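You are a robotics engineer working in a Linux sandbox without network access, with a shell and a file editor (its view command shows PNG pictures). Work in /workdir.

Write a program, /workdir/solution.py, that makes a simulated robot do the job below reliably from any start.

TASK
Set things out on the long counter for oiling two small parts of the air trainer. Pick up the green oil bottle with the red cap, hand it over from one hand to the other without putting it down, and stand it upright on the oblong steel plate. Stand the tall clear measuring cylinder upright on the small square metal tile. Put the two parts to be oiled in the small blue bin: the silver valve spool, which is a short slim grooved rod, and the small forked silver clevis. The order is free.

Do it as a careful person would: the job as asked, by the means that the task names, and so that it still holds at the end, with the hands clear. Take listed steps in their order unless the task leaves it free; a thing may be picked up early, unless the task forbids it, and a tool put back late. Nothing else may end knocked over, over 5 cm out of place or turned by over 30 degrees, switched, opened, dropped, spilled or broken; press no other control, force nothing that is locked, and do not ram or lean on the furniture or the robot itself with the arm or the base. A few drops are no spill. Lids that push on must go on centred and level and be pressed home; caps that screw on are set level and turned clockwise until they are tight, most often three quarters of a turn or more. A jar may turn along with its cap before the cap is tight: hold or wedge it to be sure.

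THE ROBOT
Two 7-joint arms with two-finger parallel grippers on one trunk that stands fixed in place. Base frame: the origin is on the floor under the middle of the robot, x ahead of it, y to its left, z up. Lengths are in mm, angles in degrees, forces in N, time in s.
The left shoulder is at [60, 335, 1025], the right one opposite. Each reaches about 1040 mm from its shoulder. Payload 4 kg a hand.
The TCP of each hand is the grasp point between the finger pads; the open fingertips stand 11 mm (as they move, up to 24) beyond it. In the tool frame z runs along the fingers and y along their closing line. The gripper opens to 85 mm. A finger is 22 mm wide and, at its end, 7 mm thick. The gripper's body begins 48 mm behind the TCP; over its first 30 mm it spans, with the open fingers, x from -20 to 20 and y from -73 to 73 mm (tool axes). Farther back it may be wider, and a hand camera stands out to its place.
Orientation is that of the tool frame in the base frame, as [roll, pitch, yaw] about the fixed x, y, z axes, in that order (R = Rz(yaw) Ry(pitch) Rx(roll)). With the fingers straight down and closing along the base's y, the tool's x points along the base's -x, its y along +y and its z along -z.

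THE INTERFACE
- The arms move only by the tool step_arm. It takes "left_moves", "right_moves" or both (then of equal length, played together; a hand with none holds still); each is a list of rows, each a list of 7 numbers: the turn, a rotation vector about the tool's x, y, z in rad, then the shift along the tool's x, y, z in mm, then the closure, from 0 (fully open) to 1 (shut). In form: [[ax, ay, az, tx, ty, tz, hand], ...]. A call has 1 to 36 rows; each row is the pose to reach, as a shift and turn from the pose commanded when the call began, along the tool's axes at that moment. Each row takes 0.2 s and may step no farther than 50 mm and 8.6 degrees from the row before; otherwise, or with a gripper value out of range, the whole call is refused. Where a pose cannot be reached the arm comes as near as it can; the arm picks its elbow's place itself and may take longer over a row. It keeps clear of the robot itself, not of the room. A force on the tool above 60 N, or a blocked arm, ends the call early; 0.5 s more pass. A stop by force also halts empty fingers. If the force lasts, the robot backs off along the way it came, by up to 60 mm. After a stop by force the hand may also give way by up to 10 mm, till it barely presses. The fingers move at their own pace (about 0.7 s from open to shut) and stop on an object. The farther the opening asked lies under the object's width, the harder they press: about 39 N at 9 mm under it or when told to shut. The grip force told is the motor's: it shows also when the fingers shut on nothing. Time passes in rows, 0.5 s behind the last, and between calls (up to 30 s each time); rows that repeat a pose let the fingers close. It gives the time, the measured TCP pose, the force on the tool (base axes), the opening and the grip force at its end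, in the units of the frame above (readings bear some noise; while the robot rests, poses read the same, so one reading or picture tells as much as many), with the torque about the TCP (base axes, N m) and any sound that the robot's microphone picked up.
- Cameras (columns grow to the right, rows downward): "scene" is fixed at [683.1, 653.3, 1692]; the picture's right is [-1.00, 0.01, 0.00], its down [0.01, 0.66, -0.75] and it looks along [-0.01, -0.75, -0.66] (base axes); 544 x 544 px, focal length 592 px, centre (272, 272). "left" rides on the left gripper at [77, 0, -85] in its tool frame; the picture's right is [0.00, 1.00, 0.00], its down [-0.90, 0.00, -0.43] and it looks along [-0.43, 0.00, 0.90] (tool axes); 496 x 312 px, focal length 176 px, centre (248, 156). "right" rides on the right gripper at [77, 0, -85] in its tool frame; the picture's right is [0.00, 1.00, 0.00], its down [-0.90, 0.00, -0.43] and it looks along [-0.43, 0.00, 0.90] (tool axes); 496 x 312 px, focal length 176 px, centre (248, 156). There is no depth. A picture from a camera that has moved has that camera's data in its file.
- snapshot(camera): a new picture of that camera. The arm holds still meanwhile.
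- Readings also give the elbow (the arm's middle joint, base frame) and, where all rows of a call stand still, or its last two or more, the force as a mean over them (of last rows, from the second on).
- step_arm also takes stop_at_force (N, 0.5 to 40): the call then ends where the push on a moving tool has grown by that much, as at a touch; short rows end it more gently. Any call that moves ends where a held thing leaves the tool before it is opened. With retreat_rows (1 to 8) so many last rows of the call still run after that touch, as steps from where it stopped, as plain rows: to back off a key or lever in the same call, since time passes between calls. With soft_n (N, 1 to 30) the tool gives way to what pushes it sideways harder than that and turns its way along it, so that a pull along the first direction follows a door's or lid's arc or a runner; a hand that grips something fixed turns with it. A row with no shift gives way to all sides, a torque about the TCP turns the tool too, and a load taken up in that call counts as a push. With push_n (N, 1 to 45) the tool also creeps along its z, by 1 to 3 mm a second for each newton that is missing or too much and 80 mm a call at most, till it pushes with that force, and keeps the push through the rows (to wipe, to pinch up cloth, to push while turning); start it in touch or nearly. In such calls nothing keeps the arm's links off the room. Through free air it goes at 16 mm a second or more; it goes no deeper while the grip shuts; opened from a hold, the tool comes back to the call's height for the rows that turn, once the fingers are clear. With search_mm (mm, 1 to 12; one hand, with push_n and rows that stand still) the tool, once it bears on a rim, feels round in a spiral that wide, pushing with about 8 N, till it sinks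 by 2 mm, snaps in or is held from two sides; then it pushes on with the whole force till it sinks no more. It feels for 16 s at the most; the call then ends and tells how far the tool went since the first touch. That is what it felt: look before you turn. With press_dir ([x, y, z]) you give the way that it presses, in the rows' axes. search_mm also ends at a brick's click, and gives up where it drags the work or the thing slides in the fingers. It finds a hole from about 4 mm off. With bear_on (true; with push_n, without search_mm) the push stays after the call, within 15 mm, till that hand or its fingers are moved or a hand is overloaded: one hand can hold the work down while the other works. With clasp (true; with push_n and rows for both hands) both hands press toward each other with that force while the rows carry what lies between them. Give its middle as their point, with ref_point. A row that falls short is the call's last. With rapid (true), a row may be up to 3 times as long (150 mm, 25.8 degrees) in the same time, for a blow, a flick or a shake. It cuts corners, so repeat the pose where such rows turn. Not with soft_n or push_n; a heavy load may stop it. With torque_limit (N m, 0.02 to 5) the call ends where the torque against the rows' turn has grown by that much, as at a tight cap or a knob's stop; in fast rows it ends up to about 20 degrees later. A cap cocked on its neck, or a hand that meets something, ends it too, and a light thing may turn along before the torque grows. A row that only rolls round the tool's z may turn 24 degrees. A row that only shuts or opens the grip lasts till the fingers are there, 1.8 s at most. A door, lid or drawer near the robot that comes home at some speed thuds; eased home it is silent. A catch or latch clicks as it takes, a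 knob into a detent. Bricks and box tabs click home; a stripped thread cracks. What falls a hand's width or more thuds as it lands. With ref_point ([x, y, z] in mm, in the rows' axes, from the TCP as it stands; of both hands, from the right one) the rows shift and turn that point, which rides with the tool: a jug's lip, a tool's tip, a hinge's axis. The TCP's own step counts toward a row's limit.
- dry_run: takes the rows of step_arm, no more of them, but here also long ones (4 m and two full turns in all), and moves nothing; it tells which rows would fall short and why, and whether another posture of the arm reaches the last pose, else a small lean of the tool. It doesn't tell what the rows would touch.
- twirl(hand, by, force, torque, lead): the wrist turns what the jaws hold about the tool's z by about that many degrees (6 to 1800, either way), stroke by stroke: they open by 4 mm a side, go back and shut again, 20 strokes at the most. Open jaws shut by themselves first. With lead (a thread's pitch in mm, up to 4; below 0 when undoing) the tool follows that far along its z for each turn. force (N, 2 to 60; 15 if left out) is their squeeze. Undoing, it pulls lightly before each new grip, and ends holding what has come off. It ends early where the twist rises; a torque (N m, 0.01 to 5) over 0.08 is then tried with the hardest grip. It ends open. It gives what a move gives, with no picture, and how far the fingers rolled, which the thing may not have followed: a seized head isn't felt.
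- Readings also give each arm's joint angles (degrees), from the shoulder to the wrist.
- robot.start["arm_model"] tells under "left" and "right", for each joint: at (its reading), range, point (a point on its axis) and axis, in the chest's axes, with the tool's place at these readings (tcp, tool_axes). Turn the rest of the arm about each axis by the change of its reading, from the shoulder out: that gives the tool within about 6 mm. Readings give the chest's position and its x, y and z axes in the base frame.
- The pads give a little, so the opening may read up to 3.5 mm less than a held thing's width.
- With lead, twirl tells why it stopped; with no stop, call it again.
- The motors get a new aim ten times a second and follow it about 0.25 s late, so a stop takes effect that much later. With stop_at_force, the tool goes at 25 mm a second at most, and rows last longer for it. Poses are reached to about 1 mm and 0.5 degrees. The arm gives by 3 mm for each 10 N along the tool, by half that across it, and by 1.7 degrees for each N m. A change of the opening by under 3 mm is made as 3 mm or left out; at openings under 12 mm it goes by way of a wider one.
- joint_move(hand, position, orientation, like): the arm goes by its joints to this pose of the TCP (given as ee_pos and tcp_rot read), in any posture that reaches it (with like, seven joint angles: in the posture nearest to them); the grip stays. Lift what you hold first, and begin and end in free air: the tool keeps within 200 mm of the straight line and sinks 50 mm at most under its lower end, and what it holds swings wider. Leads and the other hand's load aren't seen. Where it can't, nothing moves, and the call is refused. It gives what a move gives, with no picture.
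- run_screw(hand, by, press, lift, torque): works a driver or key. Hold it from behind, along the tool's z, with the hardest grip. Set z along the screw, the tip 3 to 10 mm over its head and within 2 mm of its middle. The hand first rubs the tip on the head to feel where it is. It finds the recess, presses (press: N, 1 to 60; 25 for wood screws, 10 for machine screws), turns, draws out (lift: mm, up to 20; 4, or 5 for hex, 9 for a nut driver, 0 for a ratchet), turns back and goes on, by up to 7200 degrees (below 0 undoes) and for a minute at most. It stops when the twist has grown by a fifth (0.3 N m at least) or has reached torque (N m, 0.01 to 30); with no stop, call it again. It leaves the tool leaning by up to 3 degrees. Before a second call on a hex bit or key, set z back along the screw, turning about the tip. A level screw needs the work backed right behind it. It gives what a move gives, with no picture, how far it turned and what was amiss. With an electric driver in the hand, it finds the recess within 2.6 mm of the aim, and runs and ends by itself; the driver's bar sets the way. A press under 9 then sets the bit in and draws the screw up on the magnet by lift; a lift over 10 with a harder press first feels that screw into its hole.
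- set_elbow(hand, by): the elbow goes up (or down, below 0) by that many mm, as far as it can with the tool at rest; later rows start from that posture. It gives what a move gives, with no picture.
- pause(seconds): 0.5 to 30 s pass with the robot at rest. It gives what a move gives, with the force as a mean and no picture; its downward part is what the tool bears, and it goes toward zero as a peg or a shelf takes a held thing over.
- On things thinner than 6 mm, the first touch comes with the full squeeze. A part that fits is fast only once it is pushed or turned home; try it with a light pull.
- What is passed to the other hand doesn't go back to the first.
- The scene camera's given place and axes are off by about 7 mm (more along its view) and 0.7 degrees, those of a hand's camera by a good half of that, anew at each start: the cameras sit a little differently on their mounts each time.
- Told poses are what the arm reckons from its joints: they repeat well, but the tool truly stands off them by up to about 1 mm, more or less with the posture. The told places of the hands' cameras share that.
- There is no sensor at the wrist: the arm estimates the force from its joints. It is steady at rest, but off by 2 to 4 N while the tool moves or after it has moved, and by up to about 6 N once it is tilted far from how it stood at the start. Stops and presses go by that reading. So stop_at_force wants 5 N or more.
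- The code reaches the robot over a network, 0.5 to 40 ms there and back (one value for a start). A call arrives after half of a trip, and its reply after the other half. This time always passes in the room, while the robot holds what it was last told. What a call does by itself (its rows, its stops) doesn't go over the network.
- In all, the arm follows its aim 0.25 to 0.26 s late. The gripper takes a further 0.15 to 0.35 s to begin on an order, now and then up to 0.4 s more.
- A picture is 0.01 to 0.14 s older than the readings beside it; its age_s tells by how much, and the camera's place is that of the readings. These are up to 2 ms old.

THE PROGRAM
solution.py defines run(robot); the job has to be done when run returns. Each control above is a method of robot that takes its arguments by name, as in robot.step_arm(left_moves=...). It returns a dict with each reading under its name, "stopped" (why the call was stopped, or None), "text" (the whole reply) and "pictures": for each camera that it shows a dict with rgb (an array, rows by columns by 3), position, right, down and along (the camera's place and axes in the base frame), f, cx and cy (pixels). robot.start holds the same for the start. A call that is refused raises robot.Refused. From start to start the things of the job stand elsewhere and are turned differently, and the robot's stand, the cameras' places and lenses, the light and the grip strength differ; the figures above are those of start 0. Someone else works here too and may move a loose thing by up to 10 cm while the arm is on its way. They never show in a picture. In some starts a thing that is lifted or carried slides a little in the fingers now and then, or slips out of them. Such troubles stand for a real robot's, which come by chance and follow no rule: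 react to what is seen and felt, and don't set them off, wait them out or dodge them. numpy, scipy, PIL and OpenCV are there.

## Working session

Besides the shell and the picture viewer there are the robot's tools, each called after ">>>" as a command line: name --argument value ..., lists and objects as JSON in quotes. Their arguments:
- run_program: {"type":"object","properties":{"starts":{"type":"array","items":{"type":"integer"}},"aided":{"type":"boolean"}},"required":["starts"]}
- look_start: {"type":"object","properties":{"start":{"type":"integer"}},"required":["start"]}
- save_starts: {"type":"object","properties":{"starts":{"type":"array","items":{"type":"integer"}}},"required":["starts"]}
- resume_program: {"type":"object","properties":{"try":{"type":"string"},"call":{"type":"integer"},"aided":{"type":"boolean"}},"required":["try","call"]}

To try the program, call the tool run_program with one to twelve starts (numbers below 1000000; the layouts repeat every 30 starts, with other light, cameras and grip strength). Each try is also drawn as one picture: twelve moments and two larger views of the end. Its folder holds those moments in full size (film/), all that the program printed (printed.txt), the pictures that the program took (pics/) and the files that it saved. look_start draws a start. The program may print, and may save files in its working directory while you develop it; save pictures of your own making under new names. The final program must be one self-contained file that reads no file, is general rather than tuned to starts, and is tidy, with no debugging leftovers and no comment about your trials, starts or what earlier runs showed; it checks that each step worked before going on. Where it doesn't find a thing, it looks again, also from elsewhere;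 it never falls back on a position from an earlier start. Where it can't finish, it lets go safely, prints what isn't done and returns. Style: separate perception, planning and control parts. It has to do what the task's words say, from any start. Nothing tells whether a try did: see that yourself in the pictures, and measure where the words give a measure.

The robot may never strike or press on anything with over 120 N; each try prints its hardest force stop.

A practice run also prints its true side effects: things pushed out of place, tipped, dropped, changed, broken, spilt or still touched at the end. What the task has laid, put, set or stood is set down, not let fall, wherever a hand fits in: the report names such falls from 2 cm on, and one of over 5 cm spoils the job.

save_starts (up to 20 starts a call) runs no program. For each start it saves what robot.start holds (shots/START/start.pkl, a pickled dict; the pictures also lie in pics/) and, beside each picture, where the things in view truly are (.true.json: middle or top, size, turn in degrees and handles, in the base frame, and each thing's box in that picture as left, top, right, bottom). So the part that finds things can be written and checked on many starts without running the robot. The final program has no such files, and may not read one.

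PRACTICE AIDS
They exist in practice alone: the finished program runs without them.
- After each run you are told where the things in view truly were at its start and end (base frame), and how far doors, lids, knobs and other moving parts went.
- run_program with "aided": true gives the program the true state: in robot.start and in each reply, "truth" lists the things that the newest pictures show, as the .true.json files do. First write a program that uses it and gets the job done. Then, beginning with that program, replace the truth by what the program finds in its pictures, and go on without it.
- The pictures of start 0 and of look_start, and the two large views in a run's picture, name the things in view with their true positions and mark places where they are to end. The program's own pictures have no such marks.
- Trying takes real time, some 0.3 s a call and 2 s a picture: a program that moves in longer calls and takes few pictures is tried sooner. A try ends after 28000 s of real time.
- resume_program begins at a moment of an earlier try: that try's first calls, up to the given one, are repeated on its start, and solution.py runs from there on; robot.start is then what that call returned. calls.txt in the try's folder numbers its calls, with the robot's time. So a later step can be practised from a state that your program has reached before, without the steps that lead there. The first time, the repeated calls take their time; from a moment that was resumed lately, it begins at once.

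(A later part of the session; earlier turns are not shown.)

>>> run_program --starts '[602,612,613,614,615,616,617,618,619,620,621,622]' --aided true

```text
start 602: the program ran to its end; ended at 486 s after 383 calls; force stops 0; side effects: none; picture: runs/057_start602/film.png
truly, at the start (base frame, mm): air tool oil can middle [857.0, -612.0, 985.0], turned 74.0 degrees; steel slide plate middle [945.0, -418.0, 906.0], turned 38.0 degrees; measuring cylinder middle [736.0, -249.0, 985.0], turned 36.0 degrees; polished metal tile middle [835.0, -234.0, 904.0], turned 58.0 degrees; valve spool middle [902.0, 270.0, 983.0], turned -90.0 degrees; bin blue top [649.0, 178.0, 903.0], turned 100.0 degrees; rod clevis middle [584.0, -103.0, 910.0], turned -122.0 degrees; parts bin middle [649.0, 178.0, 925.0], turned 100.0 degrees
truly, at the end (base frame, mm): air tool oil can middle [941.0, -419.0, 997.0], turned -32.0 degrees; steel slide plate middle [945.0, -418.0, 906.0], turned 38.0 degrees; measuring cylinder middle [834.0, -234.0, 994.0], turned 37.0 degrees; polished metal tile middle [835.0, -234.0, 904.0], turned 58.0 degrees; valve spool middle [640.0, 181.0, 911.0], turned -125.0 degrees; bin blue top [649.0, 178.0, 903.0], turned 100.0 degrees; rod clevis middle [662.0, 166.0, 913.0], turned -125.0 degrees; counter reset button middle [753.0, 420.0, 1108.0], slid to -0.0 (shut 0.0, open 5.0); relay box stop button middle [753.0, 475.0, 1108.0], slid to -0.0 (shut 0.0, open 5.0); relay box start button middle [753.0, 530.0, 1108.0], slid to -0.0 (shut 0.0, open 5.0)
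truly, parts that move: counter reset button slides from 0 (shut) to 5 (open) mm: -0 at the start, -0 to -0 on the way, -0 at the end; relay box stop button slides from 0 (shut) to 5 (open) mm: -0 at the start, -0 to -0 on the way, -0 at the end; relay box start button slides from 0 (shut) to 5 (open) mm: -0 at the start, -0 to -0 on the way, -0 at the end; shock absorber rod slides from 0 (shut) to 23 (open) mm: -0 at the start, -0 to -0 on the way, -0 at the end; fourth cupboard left door turns from 0 (shut) to 100 (open) degrees: 0 at the start, 0 to 0 on the way, 0 at the end
  NOT FOUND plate
35 bottle r 8 aside
  call 104 release bottle true tilt 0 pitch 32
109 bottle l 9 
  call 133 WRONG cylinder [ 0.9 -7.4  0. ] tilt 0
  call 208 release bottle true tilt 0 pitch 18
213 cylinder r 31 
  call 247 release cylinder true tilt 0 pitch 32
252 clevis l 21 
320 spool l -3 
calls 384 looks 76 cpu 192

start 612: the program ran to its end; ended at 341 s after 306 calls; force stops 0; side effects: none; picture: runs/057_start612/film.png
truly, at the start (base frame, mm): air tool oil can middle [489.0, -401.0, 985.0], turned -20.0 degrees; steel slide plate middle [835.0, -37.0, 906.0], turned 141.0 degrees; measuring cylinder middle [508.0, -97.0, 985.0], turned -42.0 degrees; polished metal tile middle [681.0, 25.0, 904.0], turned 70.0 degrees; valve spool middle [780.0, 208.0, 983.0], turned -90.0 degrees; bin blue top [480.0, 157.0, 903.0], turned -37.0 degrees; rod clevis middle [660.0, -239.0, 910.0], turned -73.0 degrees; parts bin middle [480.0, 157.0, 925.0], turned -37.0 degrees; power supply box middle [776.0, 208.0, 937.0], turned -98.0 degrees; counter reset button middle [703.0, 470.0, 1108.0], slid to -0.0 (shut 0.0, open 5.0)
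truly, at the end (base frame, mm): air tool oil can middle [835.0, -39.0, 997.0], turned -39.0 degrees; steel slide plate middle [835.0, -37.0, 906.0], turned 141.0 degrees; measuring cylinder middle [678.0, 27.0, 994.0], turned -1.0 degrees; polished metal tile middle [681.0, 25.0, 904.0], turned 70.0 degrees; valve spool middle [464.0, 134.0, 911.0], turned -37.0 degrees; bin blue top [480.0, 157.0, 903.0], turned -37.0 degrees; rod clevis middle [486.0, 174.0, 913.0], turned -82.0 degrees; counter reset button middle [703.0, 470.0, 1108.0], slid to -0.0 (shut 0.0, open 5.0); relay box stop button middle [703.0, 525.0, 1108.0], slid to -0.0 (shut 0.0, open 5.0); parts bin middle [480.0, 157.0, 925.0], turned -37.0 degrees; relay box start button middle [703.0, 580.0, 1108.0], slid to -0.0 (shut 0.0, open 5.0)
truly, parts that move: counter reset button slides from 0 (shut) to 5 (open) mm: -0 at the start, -0 to -0 on the way, -0 at the end; relay box stop button slides from 0 (shut) to 5 (open) mm: -0 at the start, -0 to -0 on the way, -0 at the end; relay box start button slides from 0 (shut) to 5 (open) mm: -0 at the start, -0 to -0 on the way, -0 at the end; air motor lever turns from -28 (shut) to 28 (open) degrees: 0 at the start, 0 to 0 on the way, 0 at the end; fourth cupboard left door turns from 0 (shut) to 100 (open) degrees: 0 at the start, 0 to 0 on the way, 0 at the end
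17 cylinder l 33 
  call 55 release cylinder true tilt 1 pitch 32
60 bottle l 18 
  call 152 release bottle true tilt 0 pitch 17
157 clevis r 23 
227 spool l -0 
calls 307 looks 64 cpu 104

start 613: the program ran to its end; ended at 456 s after 402 calls; force stops 0; side effects: none; picture: runs/057_start613/film.png
truly, at the start (base frame, mm): air tool oil can middle [643.0, -292.0, 985.0], turned -6.0 degrees; steel slide plate middle [746.0, -81.0, 906.0], turned -19.0 degrees; measuring cylinder middle [556.0, -356.0, 985.0], turned 174.0 degrees; polished metal tile middle [843.0, 55.0, 904.0], turned 162.0 degrees; valve spool middle [905.0, 320.0, 983.0], turned -90.0 degrees; bin blue top [456.0, 120.0, 903.0], turned 0.0 degrees; rod clevis middle [465.0, -17.0, 910.0], turned -83.0 degrees; parts bin middle [456.0, 120.0, 925.0], turned 0.0 degrees
truly, at the end (base frame, mm): air tool oil can middle [745.0, -80.0, 997.0], turned -152.0 degrees; steel slide plate middle [746.0, -81.0, 906.0], turned -19.0 degrees; measuring cylinder middle [841.0, 56.0, 994.0], turned -179.0 degrees; polished metal tile middle [843.0, 55.0, 904.0], turned 162.0 degrees; valve spool middle [437.0, 140.0, 911.0], turned -135.0 degrees; bin blue top [456.0, 120.0, 903.0], turned 0.0 degrees; rod clevis middle [469.0, 109.0, 913.0], turned -135.0 degrees; counter reset button middle [703.0, 470.0, 1108.0], slid to -0.0 (shut 0.0, open 5.0); relay box stop button middle [703.0, 525.0, 1108.0], slid to -0.0 (shut 0.0, open 5.0); relay box start button middle [703.0, 580.0, 1108.0], slid to -0.0 (shut 0.0, open 5.0); parts bin middle [456.0, 120.0, 925.0], turned 0.0 degrees
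truly, parts that move: counter reset button slides from 0 (shut) to 5 (open) mm: -0 at the start, -0 to -0 on the way, -0 at the end; relay box stop button slides from 0 (shut) to 5 (open) mm: -0 at the start, -0 to -0 on the way, -0 at the end; relay box start button slides from 0 (shut) to 5 (open) mm: -0 at the start, -0 to -0 on the way, -0 at the end; drop weight latch handle turns from 0 (shut) to 90 (open) degrees: 0 at the start, 0 to 0 on the way, 0 at the end; fourth cupboard right door turns from 0 (shut) to 100 (open) degrees: 0 at the start, 0 to 0 on the way, 0 at the end; fourth cupboard left door turns from 0 (shut) to 100 (open) degrees: 0 at the start, 0 to 0 on the way, 0 at the end
17 bottle r 19 
  call 92 LEANS bottle pitch 22.0 -> 24.0 true tilt 2
  call 124 release bottle true tilt 1 pitch 18
129 cylinder l 36 
  call 187 release cylinder true tilt 0 pitch 32
192 clevis r 22 
  call 207 moved clevis [  8.4 -50.8   0. ]
Planning anew: the clevis isn't where it was.
211 clevis r 22 
264 spool l -1 
  call 295 step_arm stopped in row 16 (left hand): the held thing left the tool; the commanded pose is now the
Planning anew: the left hand has no hold of the spool.
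320 spool l 21 
  call 398 moved spool [-4.9  8.1  0. ]
calls 403 looks 81 cpu 159

start 614: the program ran to its end; ended at 403 s after 335 calls; force stops 0; side effects: none; picture: runs/057_start614/film.png
truly, at the start (base frame, mm): air tool oil can middle [460.0, -188.0, 985.0], turned 24.0 degrees; steel slide plate middle [866.0, -238.0, 906.0], turned 68.0 degrees; measuring cylinder middle [680.0, -330.0, 985.0], turned -35.0 degrees; polished metal tile middle [834.0, 30.0, 904.0], turned 13.0 degrees; valve spool middle [728.0, 320.0, 983.0], turned -90.0 degrees; bin blue top [660.0, 150.0, 903.0], turned -28.0 degrees; rod clevis middle [518.0, 106.0, 910.0], turned 81.0 degrees; parts bin middle [660.0, 150.0, 925.0], turned -28.0 degrees
truly, at the end (base frame, mm): air tool oil can middle [865.0, -237.0, 997.0], turned -48.0 degrees; steel slide plate middle [866.0, -238.0, 906.0], turned 68.0 degrees; measuring cylinder middle [835.0, 31.0, 994.0], turned -31.0 degrees; polished metal tile middle [834.0, 30.0, 904.0], turned 13.0 degrees; valve spool middle [653.0, 132.0, 911.0], turned -26.0 degrees; bin blue top [660.0, 150.0, 903.0], turned -28.0 degrees; rod clevis middle [671.0, 161.0, 913.0], turned -162.0 degrees; counter reset button middle [703.0, 470.0, 1108.0], slid to -0.0 (shut 0.0, open 5.0); relay box stop button middle [703.0, 525.0, 1108.0], slid to -0.0 (shut 0.0, open 5.0); relay box start button middle [703.0, 580.0, 1108.0], slid to -0.0 (shut 0.0, open 5.0)
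truly, parts that move: counter reset button slides from 0 (shut) to 5 (open) mm: -0 at the start, -0 to -0 on the way, -0 at the end; relay box stop button slides from 0 (shut) to 5 (open) mm: -0 at the start, -0 to -0 on the way, -0 at the end; relay box start button slides from 0 (shut) to 5 (open) mm: -0 at the start, -0 to -0 on the way, -0 at the end; fourth cupboard left door turns from 0 (shut) to 100 (open) degrees: 0 at the start, 0 to 0 on the way, 0 at the end
17 cylinder l 35 
  call 67 release cylinder true tilt 1 pitch 32
72 bottle l 19 
  call 167 release bottle true tilt 0 pitch 18
172 clevis l 20 
  call 187 moved clevis [12.5 71.2  0. ]
Planning anew: the clevis isn't where it was.
191 clevis l 15 
280 spool l 3 
calls 336 looks 71 cpu 148

start 615: the program ran to its end; ended at 483 s after 370 calls; force stops 0; side effects: none; picture: runs/057_start615/film.png
truly, at the start (base frame, mm): air tool oil can middle [659.0, -400.0, 985.0], turned -89.0 degrees; steel slide plate middle [855.0, -279.0, 906.0], turned 135.0 degrees; measuring cylinder middle [696.0, -232.0, 985.0], turned -45.0 degrees; polished metal tile middle [537.0, 51.0, 904.0], turned 13.0 degrees; valve spool middle [780.0, 191.0, 983.0], turned -90.0 degrees; bin blue top [775.0, 25.0, 903.0], turned 27.0 degrees; rod clevis middle [543.0, -206.0, 910.0], turned 133.0 degrees; power supply box middle [776.0, 192.0, 937.0], turned -98.0 degrees; parts bin middle [775.0, 25.0, 925.0], turned 27.0 degrees
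truly, at the end (base frame, mm): air tool oil can middle [854.0, -280.0, 997.0], turned -143.0 degrees; steel slide plate middle [855.0, -279.0, 906.0], turned 135.0 degrees; measuring cylinder middle [536.0, 51.0, 994.0], turned -44.0 degrees; polished metal tile middle [537.0, 51.0, 904.0], turned 13.0 degrees; valve spool middle [743.0, 8.0, 911.0], turned -63.0 degrees; bin blue top [775.0, 25.0, 903.0], turned 27.0 degrees; rod clevis middle [781.0, 11.0, 913.0], turned 117.0 degrees; relay box stop button middle [703.0, 475.0, 1108.0], slid to -0.0 (shut 0.0, open 5.0); relay box start button middle [703.0, 530.0, 1108.0], slid to -0.0 (shut 0.0, open 5.0); relay box power switch middle [709.0, 610.0, 1148.0], turned to 0.0 degrees (shut 0.0, open 90.0)
truly, parts that move: counter reset button slides from 0 (shut) to 5 (open) mm: -0 at the start, -0 to -0 on the way, -0 at the end; relay box power switch turns from 0 (shut) to 90 (open) degrees: 0 at the start, 0 to 0 on the way, 0 at the end; relay box stop button slides from 0 (shut) to 5 (open) mm: -0 at the start, -0 to -0 on the way, -0 at the end; relay box start button slides from 0 (shut) to 5 (open) mm: -0 at the start, -0 to -0 on the way, -0 at the end; fourth cupboard right door turns from 0 (shut) to 100 (open) degrees: 0 at the start, 0 to 0 on the way, 0 at the end; air trainer valve lever turns from -28 (shut) to 28 (open) degrees: -28 at the start, -28 to -28 on the way, -28 at the end
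17 cylinder r 33 
  call 67 release cylinder true tilt 1 pitch 32
72 bottle l 7 
  call 98 slid bottle to 112
  call 163 release bottle true tilt 0 pitch 21
168 clevis r 5 
  call 197 step_arm stopped in row 7 (right hand): the held thing left the tool; the commanded pose is now the
Planning anew: the right hand has no hold of the clevis.
  NOT FOUND clevis
241 clevis l 18 
299 spool l -13 
  call 365 moved spool [-10.8  -5.4   0. ]
calls 371 looks 68 cpu 170

start 616: the program ran to its end; ended at 334 s after 331 calls; force stops 0; side effects: none; picture: runs/057_start616/film.png
truly, at the start (base frame, mm): air tool oil can middle [456.0, -273.0, 985.0], turned 18.0 degrees; steel slide plate middle [888.0, -71.0, 906.0], turned -132.0 degrees; measuring cylinder middle [628.0, -194.0, 985.0], turned 55.0 degrees; polished metal tile middle [512.0, 59.0, 904.0], turned -62.0 degrees; valve spool middle [780.0, 324.0, 983.0], turned -90.0 degrees; bin blue top [577.0, 267.0, 903.0], turned -163.0 degrees; rod clevis middle [688.0, 81.0, 910.0], turned 107.0 degrees; parts bin middle [577.0, 267.0, 925.0], turned -163.0 degrees; counter reset button middle [703.0, 520.0, 1108.0], slid to -0.0 (shut 0.0, open 5.0); power supply box middle [776.0, 324.0, 937.0], turned -98.0 degrees
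truly, at the end (base frame, mm): air tool oil can middle [888.0, -68.0, 997.0], turned -35.0 degrees; steel slide plate middle [888.0, -71.0, 906.0], turned -132.0 degrees; measuring cylinder middle [512.0, 58.0, 994.0], turned 30.0 degrees; polished metal tile middle [512.0, 59.0, 904.0], turned -62.0 degrees; valve spool middle [569.0, 290.0, 911.0], turned -164.0 degrees; bin blue top [577.0, 267.0, 903.0], turned -163.0 degrees; rod clevis middle [585.0, 254.0, 913.0], turned 151.0 degrees; counter reset button middle [703.0, 520.0, 1108.0], slid to -0.0 (shut 0.0, open 5.0); parts bin middle [577.0, 267.0, 925.0], turned -163.0 degrees; relay box stop button middle [703.0, 575.0, 1108.0], slid to -0.0 (shut 0.0, open 5.0); relay box start button middle [703.0, 630.0, 1108.0], slid to -0.0 (shut 0.0, open 5.0)
truly, parts that move: counter reset button slides from 0 (shut) to 5 (open) mm: -0 at the start, -0 to -0 on the way, -0 at the end; relay box stop button slides from 0 (shut) to 5 (open) mm: -0 at the start, -0 to -0 on the way, -0 at the end; relay box start button slides from 0 (shut) to 5 (open) mm: -0 at the start, -0 to -0 on the way, -0 at the end; air motor lever turns from -28 (shut) to 28 (open) degrees: 0 at the start, 0 to 0 on the way, 0 at the end; fourth cupboard left door turns from 0 (shut) to 100 (open) degrees: 0 at the start, 0 to 0 on the way, 0 at the end; relay box power switch turns from 0 (shut) to 90 (open) degrees: 0 at the start, 0 to 0 on the way, 0 at the end; air trainer valve lever turns from -28 (shut) to 28 (open) degrees: -28 at the start, -28 to -28 on the way, -28 at the end
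17 cylinder l 32 
  call 53 LEANS cylinder pitch 32.0 -> 30.8 true tilt 0
  call 63 release cylinder true tilt 1 pitch 31
68 bottle l 14 
  call 172 release bottle true tilt 0 pitch 18
177 clevis l 23 
245 spool l 0 
calls 332 looks 70 cpu 111

start 617: the program ran to its end; ended at 318 s after 264 calls; force stops 0; side effects: none; picture: runs/057_start617/film.png
truly, at the start (base frame, mm): air tool oil can middle [878.0, -279.0, 985.0], turned -65.0 degrees; steel slide plate middle [894.0, 74.0, 906.0], turned 151.0 degrees; measuring cylinder middle [639.0, -152.0, 985.0], turned 99.0 degrees; polished metal tile middle [665.0, -61.0, 904.0], turned -68.0 degrees; valve spool middle [820.0, 370.0, 983.0], turned -90.0 degrees; bin blue top [461.0, 68.0, 903.0], turned 75.0 degrees; rod clevis middle [647.0, 65.0, 910.0], turned -88.0 degrees; parts bin middle [461.0, 68.0, 925.0], turned 75.0 degrees
truly, at the end (base frame, mm): air tool oil can middle [894.0, 72.0, 997.0], turned 22.0 degrees; steel slide plate middle [894.0, 74.0, 906.0], turned 151.0 degrees; measuring cylinder middle [664.0, -62.0, 994.0], turned 105.0 degrees; polished metal tile middle [665.0, -61.0, 904.0], turned -68.0 degrees; valve spool middle [466.0, 89.0, 911.0], turned -16.0 degrees; bin blue top [461.0, 68.0, 903.0], turned 75.0 degrees; rod clevis middle [461.0, 52.0, 913.0], turned -60.0 degrees; counter reset button middle [703.0, 520.0, 1108.0], slid to -0.0 (shut 0.0, open 5.0); relay box stop button middle [703.0, 575.0, 1108.0], slid to -0.0 (shut 0.0, open 5.0); relay box start button middle [703.0, 630.0, 1108.0], slid to -0.0 (shut 0.0, open 5.0)
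truly, parts that move: counter reset button slides from 0 (shut) to 5 (open) mm: -0 at the start, -0 to -0 on the way, -0 at the end; relay box stop button slides from 0 (shut) to 5 (open) mm: -0 at the start, -0 to -0 on the way, -0 at the end; relay box start button slides from 0 (shut) to 5 (open) mm: -0 at the start, -0 to -0 on the way, -0 at the end; shock absorber rod slides from 0 (shut) to 23 (open) mm: -0 at the start, -0 to -0 on the way, -0 at the end; relay box power switch turns from 0 (shut) to 90 (open) degrees: 0 at the start, 0 to 0 on the way, 0 at the end; air trainer valve lever turns from -28 (shut) to 28 (open) degrees: -28 at the start, -28 to -28 on the way, -28 at the end
17 bottle r 14 
  call 100 release bottle true tilt 0 pitch 18
105 cylinder l 28 
  call 139 release cylinder true tilt 0 pitch 32
144 clevis l 25 
202 spool l 2 
calls 265 looks 54 cpu 112

start 618: the program ran to its end; ended at 323 s after 313 calls; force stops 0; side effects: none; picture: runs/057_start618/film.png
truly, at the start (base frame, mm): air tool oil can middle [738.0, -332.0, 985.0], turned 131.0 degrees; steel slide plate middle [649.0, -72.0, 906.0], turned 49.0 degrees; measuring cylinder middle [564.0, -379.0, 985.0], turned -175.0 degrees; polished metal tile middle [800.0, -47.0, 904.0], turned 161.0 degrees; valve spool middle [701.0, 270.0, 983.0], turned -90.0 degrees; bin blue top [577.0, 103.0, 903.0], turned 42.0 degrees; rod clevis middle [564.0, -189.0, 910.0], turned 107.0 degrees; parts bin middle [577.0, 103.0, 925.0], turned 42.0 degrees; power supply box middle [697.0, 270.0, 937.0], turned -98.0 degrees
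truly, at the end (base frame, mm): air tool oil can middle [647.0, -72.0, 997.0], turned -89.0 degrees; steel slide plate middle [649.0, -72.0, 906.0], turned 49.0 degrees; measuring cylinder middle [798.0, -48.0, 994.0], turned -170.0 degrees; polished metal tile middle [800.0, -47.0, 904.0], turned 161.0 degrees; valve spool middle [597.0, 120.0, 911.0], turned -48.0 degrees; bin blue top [577.0, 103.0, 903.0], turned 42.0 degrees; rod clevis middle [568.0, 87.0, 913.0], turned 87.0 degrees; counter reset button middle [703.0, 420.0, 1108.0], slid to -0.0 (shut 0.0, open 5.0); relay box stop button middle [703.0, 475.0, 1108.0], slid to -0.0 (shut 0.0, open 5.0); relay box start button middle [703.0, 530.0, 1108.0], slid to -0.0 (shut 0.0, open 5.0)
truly, parts that move: counter reset button slides from 0 (shut) to 5 (open) mm: -0 at the start, -0 to -0 on the way, -0 at the end; relay box stop button slides from 0 (shut) to 5 (open) mm: -0 at the start, -0 to -0 on the way, -0 at the end; relay box start button slides from 0 (shut) to 5 (open) mm: -0 at the start, -0 to -0 on the way, -0 at the end; relay box power switch turns from 0 (shut) to 90 (open) degrees: 0 at the start, 0 to 0 on the way, 0 at the end; fourth cupboard right door turns from 0 (shut) to 100 (open) degrees: 0 at the start, 0 to 0 on the way, 0 at the end; fourth cupboard left door turns from 0 (shut) to 100 (open) degrees: 0 at the start, 0 to 0 on the way, 0 at the end
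17 cylinder l 36 
  call 75 release cylinder true tilt 0 pitch 32
80 clevis l 21 
150 bottle r 15 
  call 242 release bottle true tilt 0 pitch 18
247 spool l 5 
calls 314 looks 66 cpu 112

start 619: the program ran to its end; ended at 375 s after 320 calls; force stops 0; side effects: none; picture: runs/057_start619/film.png
truly, at the start (base frame, mm): air tool oil can middle [475.0, -435.0, 985.0], turned -52.0 degrees; steel slide plate middle [739.0, -118.0, 906.0], turned -175.0 degrees; measuring cylinder middle [710.0, -371.0, 985.0], turned -71.0 degrees; polished metal tile middle [750.0, 71.0, 904.0], turned -46.0 degrees; valve spool middle [780.0, 268.0, 983.0], turned -90.0 degrees; bin blue top [554.0, -71.0, 903.0], turned -86.0 degrees; rod clevis middle [581.0, -305.0, 910.0], turned 169.0 degrees; parts bin middle [554.0, -71.0, 925.0], turned -86.0 degrees
truly, at the end (base frame, mm): air tool oil can middle [739.0, -118.0, 997.0], turned -65.0 degrees; steel slide plate middle [739.0, -118.0, 906.0], turned -175.0 degrees; measuring cylinder middle [748.0, 70.0, 994.0], turned -67.0 degrees; polished metal tile middle [750.0, 71.0, 904.0], turned -46.0 degrees; valve spool middle [552.0, -50.0, 911.0], turned -177.0 degrees; bin blue top [554.0, -71.0, 903.0], turned -86.0 degrees; rod clevis middle [561.0, -89.0, 913.0], turned 139.0 degrees; counter reset button middle [703.0, 470.0, 1108.0], slid to -0.0 (shut 0.0, open 5.0); relay box stop button middle [703.0, 525.0, 1108.0], slid to -0.0 (shut 0.0, open 5.0); relay box start button middle [703.0, 580.0, 1108.0], slid to -0.0 (shut 0.0, open 5.0)
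truly, parts that move: counter reset button slides from 0 (shut) to 5 (open) mm: -0 at the start, -0 to -0 on the way, -0 at the end; relay box stop button slides from 0 (shut) to 5 (open) mm: -0 at the start, -0 to -0 on the way, -0 at the end; relay box start button slides from 0 (shut) to 5 (open) mm: -0 at the start, -0 to -0 on the way, -0 at the end; air motor lever turns from -28 (shut) to 28 (open) degrees: 0 at the start, 0 to 0 on the way, 0 at the end; shock absorber rod slides from 0 (shut) to 23 (open) mm: -0 at the start, -0 to -0 on the way, -0 at the end; fourth cupboard right door turns from 0 (shut) to 100 (open) degrees: 0 at the start, 0 to 0 on the way, 0 at the end
17 cylinder r 35 
  call 75 release cylinder true tilt 0 pitch 32
80 bottle l 15 
  call 179 release bottle true tilt 0 pitch 18
184 clevis r 20 
254 spool l 3 
calls 321 looks 67 cpu 145

start 620: the program ran to its end; ended at 327 s after 307 calls; force stops 0; side effects: none; picture: runs/057_start620/film.png
truly, at the start (base frame, mm): air tool oil can middle [718.0, -565.0, 985.0], turned 84.0 degrees; steel slide plate middle [828.0, -169.0, 906.0], turned 120.0 degrees; measuring cylinder middle [582.0, -346.0, 985.0], turned 100.0 degrees; polished metal tile middle [759.0, -33.0, 904.0], turned -68.0 degrees; valve spool middle [879.0, 320.0, 983.0], turned -90.0 degrees; bin blue top [521.0, 44.0, 903.0], turned -161.0 degrees; rod clevis middle [720.0, -236.0, 910.0], turned 65.0 degrees; parts bin middle [521.0, 44.0, 925.0], turned -161.0 degrees
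truly, at the end (base frame, mm): air tool oil can middle [822.0, -160.0, 997.0], turned -159.0 degrees; steel slide plate middle [828.0, -169.0, 906.0], turned 120.0 degrees; measuring cylinder middle [760.0, -34.0, 994.0], turned 103.0 degrees; polished metal tile middle [759.0, -33.0, 904.0], turned -68.0 degrees; valve spool middle [496.0, 35.0, 911.0], turned -71.0 degrees; bin blue top [521.0, 44.0, 903.0], turned -161.0 degrees; rod clevis middle [532.0, 51.0, 913.0], turned 63.0 degrees
truly, parts that move: counter reset button slides from 0 (shut) to 5 (open) mm: -0 at the start, -0 to -0 on the way, -0 at the end; relay box stop button slides from 0 (shut) to 5 (open) mm: -0 at the start, -0 to -0 on the way, -0 at the end
17 bottle r -1 
  call 123 release bottle true tilt 0 pitch 22
128 cylinder l 36 
  call 170 release cylinder true tilt 1 pitch 32
175 clevis r 24 
239 spool l 1 
calls 308 looks 64 cpu 100

start 621: the program ran to its end; ended at 329 s after 299 calls; force stops 0; side effects: none; picture: runs/057_start621/film.png
truly, at the start (base frame, mm): air tool oil can middle [690.0, -450.0, 985.0], turned 32.0 degrees; steel slide plate middle [773.0, -266.0, 906.0], turned -122.0 degrees; measuring cylinder middle [645.0, -94.0, 985.0], turned -17.0 degrees; polished metal tile middle [660.0, 105.0, 904.0], turned 178.0 degrees; valve spool middle [780.0, 236.0, 983.0], turned -90.0 degrees; bin blue top [525.0, 191.0, 903.0], turned -4.0 degrees; rod clevis middle [516.0, -325.0, 910.0], turned -26.0 degrees; parts bin middle [525.0, 191.0, 925.0], turned -4.0 degrees
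truly, at the end (base frame, mm): air tool oil can middle [778.0, -257.0, 997.0], turned 130.0 degrees; steel slide plate middle [773.0, -266.0, 906.0], turned -122.0 degrees; measuring cylinder middle [660.0, 105.0, 994.0], turned -16.0 degrees; polished metal tile middle [660.0, 105.0, 904.0], turned 179.0 degrees; valve spool middle [515.0, 183.0, 911.0], turned -49.0 degrees; bin blue top [525.0, 191.0, 903.0], turned -4.0 degrees; rod clevis middle [542.0, 203.0, 913.0], turned -46.0 degrees; counter reset button middle [703.0, 470.0, 1108.0], slid to -0.0 (shut 0.0, open 5.0); relay box stop button middle [703.0, 525.0, 1108.0], slid to -0.0 (shut 0.0, open 5.0); parts bin middle [525.0, 191.0, 925.0], turned -4.0 degrees; relay box start button middle [703.0, 580.0, 1108.0], slid to -0.0 (shut 0.0, open 5.0)
truly, parts that move: counter reset button slides from 0 (shut) to 5 (open) mm: -0 at the start, -0 to -0 on the way, -0 at the end; relay box stop button slides from 0 (shut) to 5 (open) mm: -0 at the start, -0 to -0 on the way, -0 at the end; relay box start button slides from 0 (shut) to 5 (open) mm: -0 at the start, -0 to -0 on the way, -0 at the end; fourth cupboard right door turns from 0 (shut) to 100 (open) degrees: 0 at the start, 0 to 0 on the way, 0 at the end; fourth cupboard left door turns from 0 (shut) to 100 (open) degrees: 0 at the start, 0 to 0 on the way, 0 at the end
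17 cylinder l 35 
  call 63 release cylinder true tilt 0 pitch 32
68 bottle r -2 
  call 162 release bottle true tilt 0 pitch 22
167 clevis r 19 
227 spool l -0 
calls 300 looks 61 cpu 104

start 622: the program ran to its end; ended at 391 s after 349 calls; force stops 0; side effects: none; picture: runs/057_start622/film.png
truly, at the start (base frame, mm): air tool oil can middle [595.0, -648.0, 985.0], turned -13.0 degrees; steel slide plate middle [695.0, -383.0, 906.0], turned -115.0 degrees; measuring cylinder middle [649.0, -89.0, 985.0], turned -69.0 degrees; polished metal tile middle [661.0, -249.0, 904.0], turned -22.0 degrees; valve spool middle [780.0, 196.0, 983.0], turned -90.0 degrees; bin blue top [480.0, -53.0, 903.0], turned 8.0 degrees; rod clevis middle [582.0, -153.0, 910.0], turned -104.0 degrees; parts bin middle [480.0, -53.0, 925.0], turned 8.0 degrees
truly, at the end (base frame, mm): air tool oil can middle [693.0, -383.0, 997.0], turned 20.0 degrees; steel slide plate middle [695.0, -383.0, 906.0], turned -115.0 degrees; measuring cylinder middle [661.0, -249.0, 994.0], turned -78.0 degrees; polished metal tile middle [661.0, -249.0, 904.0], turned -22.0 degrees; valve spool middle [454.0, -57.0, 911.0], turned -82.0 degrees; bin blue top [480.0, -53.0, 903.0], turned 8.0 degrees; rod clevis middle [494.0, -48.0, 913.0], turned -127.0 degrees; counter reset button middle [703.0, 420.0, 1108.0], slid to -0.0 (shut 0.0, open 5.0); relay box stop button middle [703.0, 475.0, 1108.0], slid to -0.0 (shut 0.0, open 5.0); relay box start button middle [703.0, 530.0, 1108.0], slid to -0.0 (shut 0.0, open 5.0); relay box power switch middle [709.0, 610.0, 1148.0], turned to 0.0 degrees (shut 0.0, open 90.0)
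truly, parts that move: counter reset button slides from 0 (shut) to 5 (open) mm: -0 at the start, -0 to -0 on the way, -0 at the end; relay box stop button slides from 0 (shut) to 5 (open) mm: -0 at the start, -0 to -0 on the way, -0 at the end; relay box start button slides from 0 (shut) to 5 (open) mm: -0 at the start, -0 to -0 on the way, -0 at the end; relay box power switch turns from 0 (shut) to 90 (open) degrees: 0 at the start, 0 to 0 on the way, 0 at the end
17 bottle r 15 aside
  call 54 release bottle true tilt 0 pitch 32
59 bottle l 15 
  call 148 release bottle true tilt 0 pitch 18
153 cylinder l 36 
  call 204 release cylinder true tilt 0 pitch 32
209 clevis r 21 
278 spool l 2 
calls 350 looks 71 cpu 119
```

```bash
cd /workdir/dev; cp -r parts parts_v6a; grep -H "aside" ../runs/0[2-5]*/printed.txt | sed 's#../runs/##; s#/printed.txt:# #' | awk '{split($1,a,"start"); print a[2]%30, $0}' | sort -n; sed -n 1,430p parts/20_planning.py
```

```text
2 020_start62 17 bottle r 8 aside
2 023_start92 17 bottle r 7 aside
2 029_start122 17 bottle r 8 aside
2 051_start242 17 bottle r 7 aside
2 056_start602 35 bottle r 8 aside
2 057_start602 35 bottle r 8 aside
11 025_start101 256 bottle l -28 aside
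11 025_start101 305 bottle l 30 aside
18 035_start228     print(len(LOG)-1,c.grip.name,c.hand[0],'%.0f'%c.score,'aside' if c.aside else ''); return _transfer(s,c)
22 027_start112 17 bottle r 15 aside
22 028_start142 17 bottle r 15 aside
22 030_start172 17 bottle r 15 aside
22 057_start622 17 bottle r 15 aside
25 027_start115 468 cylinder r 30 aside
# --------------------------------------------------------------------------
# Planning: the arms
# --------------------------------------------------------------------------

PAD_HALF_WIDTH = 11.0
ARM_WEIGHTS = (18.2, 20.4, 11.1)  # the arm's weight as shared out to its elbow, wrist and TCP
WRIST_BALLS = np.array(
    [(0, y, -68, 20) for y in (-12, 12)]
    + [(0, y, -90, 22) for y in (-20, 20)]
    + [(-40, y, z, 15) for y in (-8, 8) for z in (-95, -110)]
    + [(84, 0, -99, 21), (55, 0, -115, 10)]
    + [(62, y, -154, 24) for y in (-30, 0, 30)]
    + [(0, 0, z, 41) for z in (-135, -170, -205, -240)]
    + [(0, 0, -275, 54), (0, 0, -310, 64)], float)


def fingertip(opening):
    """How far the fingertips stand beyond the TCP; they swing out as they shut."""
    return np.sqrt(57.0 ** 2 - (opening / 2 - 5) ** 2) - 32


def pad_balls(opening):
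    tip = fingertip(opening)
    return np.array([(x, side * (opening / 2 + 3.5), tip - back, 3.5) for side in (-1, 1)
                     for x in (-7.5, 0, 7.5) for back in (3.5, 13, 24, 34)])


def hand_balls(opening):
    """Balls (x, y, z, radius) round the hand behind its pads, in the tool frame."""
    half, out = opening / 2, fingertip(opening) - fingertip(FULL_OPENING)
    links = [(10, half + 7, out - 35), (5, half + 22, out - 41), (7, 0.9 * half + 27, out - 52),
             (5, 0.8 * half + 31, out - 63), (5, 0.5 * half + 43, 1.5 * out - 84), (10, half / 2 + 12, out / 2 - 53)]
    fingers = [(sx * x, sy * y, z, 10) for x, y, z in links for sx in (-1, 1) for sy in (-1, 1)]
    return np.vstack([fingers, WRIST_BALLS])


def carried(balls, position, axes):
    """Balls of the tool frame at one or more poses of the tool."""
    centres = position[..., None, :] + balls[:, :3] @ np.swapaxes(axes, -1, -2)
    return np.concatenate([centres, np.broadcast_to(balls[:, 3:], centres.shape[:-1] + (1,))], -1)


class Arm:
    """Kinematics of one arm, with its elbow kept up."""

    def __init__(self, model, chest):
        self.at = np.array(model["at"])
        self.limits = np.array(model["range"])
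        self.points = np.array(model["point"]) + chest
        self.axes = unit(np.array(model["axis"]))
        self.tcp = np.array(model["tcp"]) + chest
        self.tool = np.array(model["tool_axes"]).T
        tcp, self.stretched_tool, points, axes = self.forward(np.zeros(7))
        self.signs = np.sign(axes[:, 1] + axes[:, 2])
        self.shoulder = np.array([*points[0, :2], points[1, 2]])
        self.upper, self.fore, self.hand = np.diff([*points[[1, 3, 5], 2], tcp[2]])

    def forward(self, joints):
        """The tool's position and axes, and each joint's point and axis."""
        turn, shift = np.eye(3), np.zeros(joints.shape[:-1] + (3,))
        points, axes = [], []
        for i, (point, axis) in enumerate(zip(self.points, self.axes)):
            points.append(turn @ point + shift)
            axes.append(np.broadcast_to(turn @ axis, shift.shape))
            turn = turn @ turn_about(axis, joints[..., i] - self.at[i])
            shift = points[-1] - turn @ point
        return turn @ self.tcp + shift, turn @ self.tool, np.stack(points, -2), np.stack(axes, -2)

    def inverse(self, pose, flip=False):
        """Joint angles for poses (NaN out of reach). The wrist rather bends up for a low pitch, unless flipped."""
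        axes = tool_axes(pose[..., 3], pose[..., 4])
        wrist = pose[..., :3] - self.hand * axes[..., 2] - self.shoulder
        cosine = (length(wrist) ** 2 - self.upper ** 2 - self.fore ** 2) / (2 * self.upper * self.fore)
        elbow = np.arccos(np.where(abs(cosine) < 1, cosine, np.nan))
        lean = np.arctan2(length(wrist[..., :2]), wrist[..., 2]) - np.arctan2(
            self.fore * np.sin(elbow), self.upper + self.fore * np.cos(elbow))
        pan, lean, elbow = heading_of(wrist), np.degrees(lean), np.degrees(elbow)
        m = turn_about((0, 1, 0), -lean - elbow) @ turn_about(UP, -pan) @ axes @ self.stretched_tool.T
        bias = np.clip((38 - pose[..., 4]) / 10, -0.7, 0.7) * length(m[..., :2, 2])
        s = np.where((m[..., 0, 2] < bias) != flip, -1.0, 1.0)
        twist, bend, roll = np.degrees([np.arctan2(s * m[..., 1, 2], s * m[..., 0, 2]),
                                        s * np.arccos(np.clip(m[..., 2, 2], -1, 1)),
                                        np.arctan2(s * m[..., 2, 1], -s * m[..., 2, 0])])
        return np.stack([pan, lean, 0 * pan, elbow, twist, bend, roll], -1) * self.signs

    def slack(self, joints):
        """Degrees left to each joint's end, a stretched elbow counting as one."""
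        slack = np.minimum(joints - self.limits[:, 0], self.limits[:, 1] - joints)
        slack[..., 3] = np.minimum(slack[..., 3], joints[..., 3] - 12)
        return np.nan_to_num(slack, nan=-1.0)

    def follow(self, joints, poses):
        """The postures that step_arm runs through along rows of poses: it turns the joints least."""
        track = []
        joints = np.broadcast_to(joints, (len(poses), 7))
        for pose in poses.transpose(1, 0, 2):
            for _ in range(2):
                position, axes, points, hinges = self.forward(joints)
                turn = np.cross(axes, tool_axes(pose[:, 3], pose[:, 4]), axis=1).sum(-1) / 2
                error = np.hstack([(pose[:, :3] - position) / 300, turn])
                rates = np.concatenate([np.cross(hinges, position[:, None] - points) / 300, hinges], -1)
                pull = np.linalg.solve(rates.transpose(0, 2, 1) @ rates + 1e-4 * np.eye(6), error[..., None])
                joints = joints + np.clip(np.degrees(rates @ pull)[..., 0], -20, 20)
            track.append(joints)
        return np.stack(track, 1)

    def moment(self, joints, weight):
        """The moment (N m) of the arm and its load about the shoulder."""
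        position, _, points, _ = self.forward(joints)
        elbow, wrist, tcp = (length((p - self.shoulder)[..., :2]) / 1000
                             for p in (points[..., 3, :], points[..., 5, :], position))
        return ARM_WEIGHTS[0] * elbow + ARM_WEIGHTS[1] * wrist + (ARM_WEIGHTS[2] + weight) * tcp

    def balls(self, joints, opening, load=None):
        """Balls round the arm, and round the pads with their load, in the base frame."""
        position, axes, points, _ = self.forward(joints)
        links = [points[..., a, :] + share * (points[..., b, :] - points[..., a, :])
                 for a, b, count in ((0, 1, 2), (1, 3, 7), (3, 5, 6))
                 for share in np.arange(count) / count]
        links = np.stack(links, -2)
        links = np.concatenate([links, np.full(links.shape[:-1] + (1,), 62.0)], -1)
        ends = pad_balls(opening) if load is None else np.vstack([pad_balls(opening), load.balls])
        return (np.concatenate([links, carried(hand_balls(opening), position, axes)], -2),
                carried(ends, position, axes))


# --------------------------------------------------------------------------
# Planning: free space and paths
# --------------------------------------------------------------------------

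TRAVEL_MARGIN = 18.0
HAUL_MARGIN = 12.0
CLOSE_MARGIN = 7.0
OVER_RIM = 2.0  # a part skims the bin's rim, so that it can't fall far into the bin
LEAST_MARGIN = 2.5
AMPLE_MARGIN = 35.0
LEAST_SLACK = 5.0
EASY_MOMENT = 31.0
MOST_MOMENT = 34.0
PATH_TRIES = 1500
HALT_BEFORE = 120.0
CARRY_STEP = 12.0
DETOURS = (0, -40, 40, -85, 85, -145, 145, -220, 220)
SAFE_FROM_EDGE = WORK_AREA[0][0] + 120
FURNITURE = [(-10, 0, 0, 0, 0, 60, 0, 2000), (1100, -1330, 0, 500, 500, 0, 0, 2000)]  # the trunk, the counter's end
UNSEEN_THINGS = (900, 0, 0, 520, 1000, 0, 0, COUNTER + 182)

Leg = namedtuple("Leg", "position axes joints bound_for")


def prisms_of(thing):
    """Upright prisms (x, y, yaw, half length, half width, rounding, foot, top) round a thing."""
    (x, y), (a, b) = thing.centre[:2], thing.size[:2] / 2
    if thing.name == "bottle" and thing.standing:
        return [(x, y, 0, 0, 0, r, thing.foot, thing.foot + h) for r, h in ((a, 141), (25, 149), (15, 170))]
    if thing.standing:
        return [(x, y, 0, 0, 0, a, thing.foot, thing.top)]
    if thing.name == "bin":
        wall = (a - BIN_INSIDE) / 2
        return [(*(thing.centre + (a - wall) * level(yaw))[:2], yaw, wall, a, 0, thing.foot, thing.top)
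                for yaw in thing.yaw + np.arange(0, 360, 90)]
    return [(x, y, thing.yaw, a, b, 0, thing.foot, thing.top)]


def prism_gap(balls, prism):
    x, y, yaw, a, b, rounding, foot, top = prism
    c, s, _ = level(yaw)
    dx, dy = balls[..., 0] - x, balls[..., 1] - y
    u, v = abs(c * dx + s * dy) - a, abs(c * dy - s * dx) - b
    side = np.hypot(np.maximum(u, 0), np.maximum(v, 0)) + np.minimum(np.maximum(u, v), 0) - rounding
    over = np.maximum(balls[..., 2] - top, foot - balls[..., 2])
    gap = np.hypot(np.maximum(side, 0), np.maximum(over, 0)) + np.minimum(np.maximum(side, over), 0)
    return (gap - balls[..., 3]).min(-1)


def prisms_gap(balls, prisms):
    return np.min([prism_gap(balls, prism) for prism in prisms], 0)


def ball_gap(these, those):
    a, b = these[..., :3], those[..., :3]
    squares = (a ** 2).sum(-1)[..., :, None] + (b ** 2).sum(-1)[..., None, :] - 2 * a @ np.swapaxes(b, -1, -2)
    return (np.sqrt(np.maximum(squares, 0)) - these[..., :, None, 3] - those[..., None, :, 3]).min((-1, -2))


def between(start, goal, step, turn=4.0):
    """Poses at even steps of at most so many mm and degrees, up to the goal."""
    count = max(1, int(np.ceil(max(length((goal - start)[:3]) / step, length((goal - start)[3:]) / turn))))
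    return np.linspace(start, goal, count + 1)[1:]


class Space:
    """What one arm has to keep clear of: the counter, the things, the furniture, the other arm."""

    def __init__(self, arm, things, other=None, blind=False, leeway=0.0):
        self.arm = arm
        self.things = things
        self.other = other
        self.leeway = leeway
        self.prisms = {name: prisms_of(thing) for name, thing in things.items()}
        self.prisms["trainer"] = [(TRAINER_FRONT + 500, trainer_side(things) + 500, 0, 500, 500, 0, 0, 2000)]
        self.prisms["room"] = FURNITURE + [UNSEEN_THINGS] * blind

    def outward(self, place):
        return heading_of(place[..., :3] - self.arm.shoulder)

    def gaps(self, joints, opening, load=None, touch=()):
        """The gap to each obstacle in each posture. The pads and their load may meet what touch names."""
        body, ends = self.arm.balls(joints, opening, load)
        body[..., 3] -= self.leeway
        whole = np.concatenate([body, ends], -2)
        above = (body if "counter" in touch else whole)[..., 2:, :]
        gaps = [(above[..., 2] - above[..., 3]).min(-1) - COUNTER]
        gaps += [prisms_gap(body if name in touch else whole, prisms) for name, prisms in self.prisms.items()]
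        if self.other is not None:
            gaps.append(ball_gap(whole, self.other))
        return np.array(gaps)

    def ground_gap(self, places, but=()):
        """How far places lie from the nearest thing, seen from above."""
        gaps = [thing.gap_to(places) for name, thing in self.things.items() if name not in but]
        return np.min(gaps + [np.full(places.shape[:-1], 1000.0)], 0)

    def rate(self, poses, opening, load=None, touch=(), ample=AMPLE_MARGIN):
        """How roomy and easy each row of poses is, at its worst; -inf where it can't be done."""
        joints = self.arm.inverse(poses)
        slack = self.arm.slack(joints)
        moment = self.arm.moment(np.nan_to_num(joints), WEIGHTS[load.name] if load else 0.0)
        able = (slack.min((-1, -2)) > LEAST_SLACK) & (moment.max(-1) < MOST_MOMENT)
        scores = np.full(len(poses), -np.inf)
        if able.any():
            joints = joints[able]
            gap = self.gaps(joints, opening, load, touch).min((0, -1))
            strain = 0.6 * np.maximum(22 - slack[able], 0).sum(-1) + 8 * np.maximum(moment[able] - EASY_MOMENT, 0)
            strain += 5 * abs(np.sin(np.radians(joints[..., 4])) * np.sin(np.radians(joints[..., 5])))
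            room = AMPLE_MARGIN * (2 * np.sqrt(np.clip(gap / ample, 0, 1)) - 1)
            scores[able] = np.where(gap > LEAST_MARGIN, room - strain.max(-1), -np.inf)
        return scores

    def spare_room(self, joints, opening, load, margin):
        """The room to spare along tracks of postures; near a tight end less than the margin is asked."""
        gaps, track = self.gaps(joints, opening, load), self.arm.forward(joints)[0]
        asked = margin
        for end, least in ((slice(1), -np.inf), (slice(-1, None), 1.5)):
            tight = np.minimum(np.maximum(gaps[..., end], least), np.maximum(gaps[..., end].min(0), CLOSE_MARGIN))
            asked = np.minimum(asked, tight - 1.5 + 0.15 * np.maximum(length(track - track[..., end, :]) - 80, 0))
        return (gaps - asked).min((0, -1))

    def way_points(self, start, goal):
        """Poses above, beside and nearer the shoulder than both ends of a move and its middle."""
        poses = []
        for pose in pose_of(*self.arm.forward(np.array([start, (start + goal) / 2, goal]))[:2]):
            point, heading, pitch, outward = pose[:3], pose[3], pose[4], self.outward(pose)
            for rise, back in product((0, 50, 110, 180, 250), (0, 90, 220)):
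                place = point + rise * UP - back * level(outward)
                poses.append([*place, heading, pitch])
                if rise > 100:
                    poses.append([*place, outward, np.clip(pitch, 20, 55)])
            for rise, back, pan in product((30, 160), (60, 220), (-18, 18)):
                spoke = turn_about(UP, pan) @ (point - self.arm.shoulder - back * level(outward))
                poses.append([*(self.arm.shoulder + spoke + rise * UP), heading + pan, pitch])
        return np.array(poses)

    def passable(self, a, b, opening):
        """Whether the straight joint move from a to b is free."""
        return self.spare_room(np.linspace(a, b, 4 + int(abs(b - a).max() / 1.5)), opening, None, TRAVEL_MARGIN) > 0

    def halts(self, a, b):
        """Postures that cut a joint move into pieces which keep as near a straight line as joint_move wants."""
        for count in range(1, 7):
            cuts = np.linspace(a, b, count + 1)
            tracks = self.arm.forward(np.linspace(cuts[:-1], cuts[1:], 12))[0]
            stray = length(tracks - np.linspace(tracks[0], tracks[-1], 12)).max()
            if stray < 120 and (tracks[[0, -1], :, 2].min(0) - tracks[..., 2].min(0)).max() < 30:
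                break
        return list(cuts[1:])

    def legs(self, start, pose, opening, barred, wary):
        """The joint moves of a path; if wary, with a halt a little before its end."""
        path = self.path(start, pose, opening, barred)
        if not path:
            return []
        halts = [(halt, b) for a, b in zip(path, path[1:]) for halt in self.halts(a, b)]
        last = np.linspace(halts[-2][0] if len(halts) > 1 else start, path[-1], 40)
        left = length(self.arm.forward(last)[0] - pose[:3])
        if wary and left[0] > 1.5 * HALT_BEFORE:
            halts.insert(-1, (last[left > HALT_BEFORE][-1], path[-1]))
        legs = [Leg(*self.arm.forward(halt)[:2], halt, node) for halt, node in halts]
        return [*legs[:-1], Leg(pose[:3], tool_axes(*pose[3:]), path[-1], path[-1])]

    def path(self, start, pose, opening, barred):
        """For an empty hand: postures from the start on, joined by free joint moves; none without a way."""
        goal = self.arm.inverse(pose)
        if self.arm.slack(goal).min() < 1:
            return []
        vias = self.way_points(start, goal)
        nodes = np.vstack([start, goal, self.arm.inverse(vias), self.arm.inverse(vias, flip=True)])
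        keep = (self.arm.slack(nodes).min(-1) > LEAST_SLACK) & (abs(nodes[:, 4]) < 140)
        keep[keep] = self.gaps(nodes[keep], opening).min(0) > TRAVEL_MARGIN
        keep[:2] = True
        nodes = nodes[keep]
        position = self.arm.forward(nodes)[0]
        costs = 60 + length(position - position[:, None]) + 2 * abs(nodes - nodes[:, None]).max(-1)
        for joints in barred:
            costs[0, abs(nodes - joints).max(-1) < 3] = 0
        checked = set()
        for _ in range(PATH_TRIES):
            total, before = dijkstra(costs, indices=0, return_predecessors=True)
            if np.isinf(total[1]):
                break
            route = [1]
            while route[0] != 0:
                route.insert(0, before[route[0]])
            for i, j in zip(route, route[1:]):
                if (i, j) not in checked and not self.passable(nodes[i], nodes[j], opening):
                    costs[i, j] = costs[j, i] = 0
                    break
                checked.add((i, j))
            else:
                return list(nodes[route])
        return []

    def routes(self, start, goal, grip):
        """The corners of ways that rise to a height, bend once, and come down there or at the goal."""
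        first, last = self.outward(start), self.outward(goal)
        goal = goal.copy()
        goal[3] = start[3] + wrap(last - first) + wrap(goal[3] - last) - wrap(start[3] - first)
        aside = np.array([*level(heading_of(goal - start) + 90), 0, 0])
        first, last = (pose[2] - grip.hang(pose[4]) for pose in (start, goal))
        profiles = set()
        for height in COUNTER + np.array(grip.carry_heights):
            up, down = max(first, height), max(last, height)
            profiles |= {(first, up, height, height, down, last), (first, first, height, height, down, last),
                         (first, up, max(up, last), last, last, last)}
        routes = []
        for profile, share, offset in product(sorted(profiles), (0.25, 0.5, 0.75), DETOURS):
            for turned, swerve in ((share, 0), (share, -25), (share, 25), (0, 0), (1, 0)):
                via = start + (share, share, 0, turned, turned) * (goal - start) + offset * aside + (0, 0, 0, swerve, 0)
                routes.append(np.array([start, start, via, via, goal, goal]))
                routes[-1][:, 2] = profile
        routes = np.array(routes)
        routes[..., 2] += grip.hang(routes[..., 4])
        return routes

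    def haul(self, joints, start, goal, grip, support):
        """Poses along a free way for a load: low and over bare counter if it can be; None without a way."""
        routes = self.routes(start, goal, grip)
        tracks = np.concatenate([np.linspace(routes[:, i], routes[:, i + 1], count, False, axis=1)
                                 for i, count in enumerate((3, 12, 2, 12, 3))] + [routes[:, 5:]], 1)
        legs = np.diff(routes, axis=1)
        costs = (length(legs[..., :2]) + 1.5 * abs(legs[..., 2]) + 1.5 * length(legs[..., 3:])).sum(-1)
        costs += 60 * (legs[:, 1, 2] > 5)
        costs += 0.3 * np.hypot(length(legs[..., :3]), 3 * length(legs[..., 3:])).sum(-1)
        ground = self.ground_gap(tracks[..., :3], [support]) - grip.width / 2
        costs += 12 * np.clip(np.minimum(ground[:, [0, -1]].min(-1), 20) - ground.min(-1), 0, 25)
        costs += 5 * np.maximum(min(start[0], goal[0], SAFE_FROM_EDGE) - tracks[..., 0].min(-1), 0)
        space = self
        if support == "bin":
            box = self.things["bin"]
            height = tracks[..., 2] - grip.hang(tracks[..., 4]) - box.top - OVER_RIM
            costs += 130 * np.clip(height * (box.gap_to(tracks[..., :3]) < 20) - 0.3, 0, 3).max(-1)
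            sunk = replace(box, centre=box.centre - (HAUL_MARGIN - OVER_RIM + 1) * UP)
            space = Space(self.arm, {**self.things, "bin": sunk}, self.other)
        for batch in np.array_split(np.argsort(costs), 40):
            postures = self.arm.follow(joints, tracks[batch])
            room = space.spare_room(postures, grip.width, grip, HAUL_MARGIN)
            missed = length(self.arm.forward(postures)[0] - tracks[batch, :, :3]).max(-1)
            able = (room > 0) & (missed < 12) & (self.arm.slack(postures)[:, 3:].min((-1, -2)) > 1)
            able &= self.arm.moment(postures, WEIGHTS[grip.name])[:, 3:].max(-1) < MOST_MOMENT + 0.5
            if able.any():
                route = routes[batch[np.where(able, costs[batch] - 3 * np.minimum(room, 12), np.inf).argmin()]]
                legs = [between(a, b, CARRY_STEP) for a, b in zip(route, route[1:]) if length(b - a) > 0.1]
                return np.vstack([legs[0], *(np.vstack([a[-1], b]) for a, b in zip(legs, legs[1:]))])
        return None

    def stage(self, poses, grip):
        """How many poses to go before the next look: few where the load might sweep a thing along."""
        if grip.name in PARTS:
            skimming = prisms_gap(grip.ends_at(poses[:16]), sum(self.prisms.values(), [])) < OVER_RIM + 3
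            return max(np.append(skimming, True).argmax(), 1)
        near = self.ground_gap(poses[:8, :3]) < grip.width / 2 + 3
        moving = length((poses[:8] - poses[0])[:, :2]) > 1
        return min(8, 3 + np.append(near & moving, True).argmax()) if (near & moving).any() else 8


# --------------------------------------------------------------------------
# Planning: grips and the order of the work
# --------------------------------------------------------------------------

APPROACH = 85.0
OVER_BIN = 75.0
BIN_PLAY = 6.0
MEETINGS_TRIED = 10
PART_GRIPS = (  # the fingers' play, shifts, gaps and leeway: roomy grips first, then those for tight places
    (24, (0,), (2,), 0),
    (8, (0, -5, 5), (2,), 0),
    (6, (0, -4, 4, -8, 8, -11, 11), (2, 6), 8),
)
HIGH_GRIPS = {"bottle": 88.0, "cylinder": 95.0}
LOW_GRIP = 35.0
GRIP_SPACING = HIGH_GRIPS["bottle"] - LOW_GRIP
HIGHEST_HOLD = 130.0
LIFTING_REACH = 910.0
LONGEST_DRAW = 95.0
DROP_COSTS = {0: 0, 6: 9, 11: 17, 16: 32, 24: 70}
PLATE_LEEWAY = 20.0
PARKED = {"left": np.array([360.0, 380, 1230, -15, 55]), "right": np.array([350.0, -500, 1230, 10, 55])}


@dataclass
class Grip:
    """How a hand holds a thing: the thing's middle, long axis and upward direction in the tool frame."""

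    name: str
    width: float
    centre: np.ndarray
    axis: np.ndarray
    up: np.ndarray
    merit: float = 0.0
    play: float = 35.0

    @property
    def opening(self):
        """The opening with which the fingers come and go."""
        return min(FULL_OPENING, self.width + self.play)

    @property
    def lift(self):
        return 14.0 if self.name in PARTS else 28.0
```

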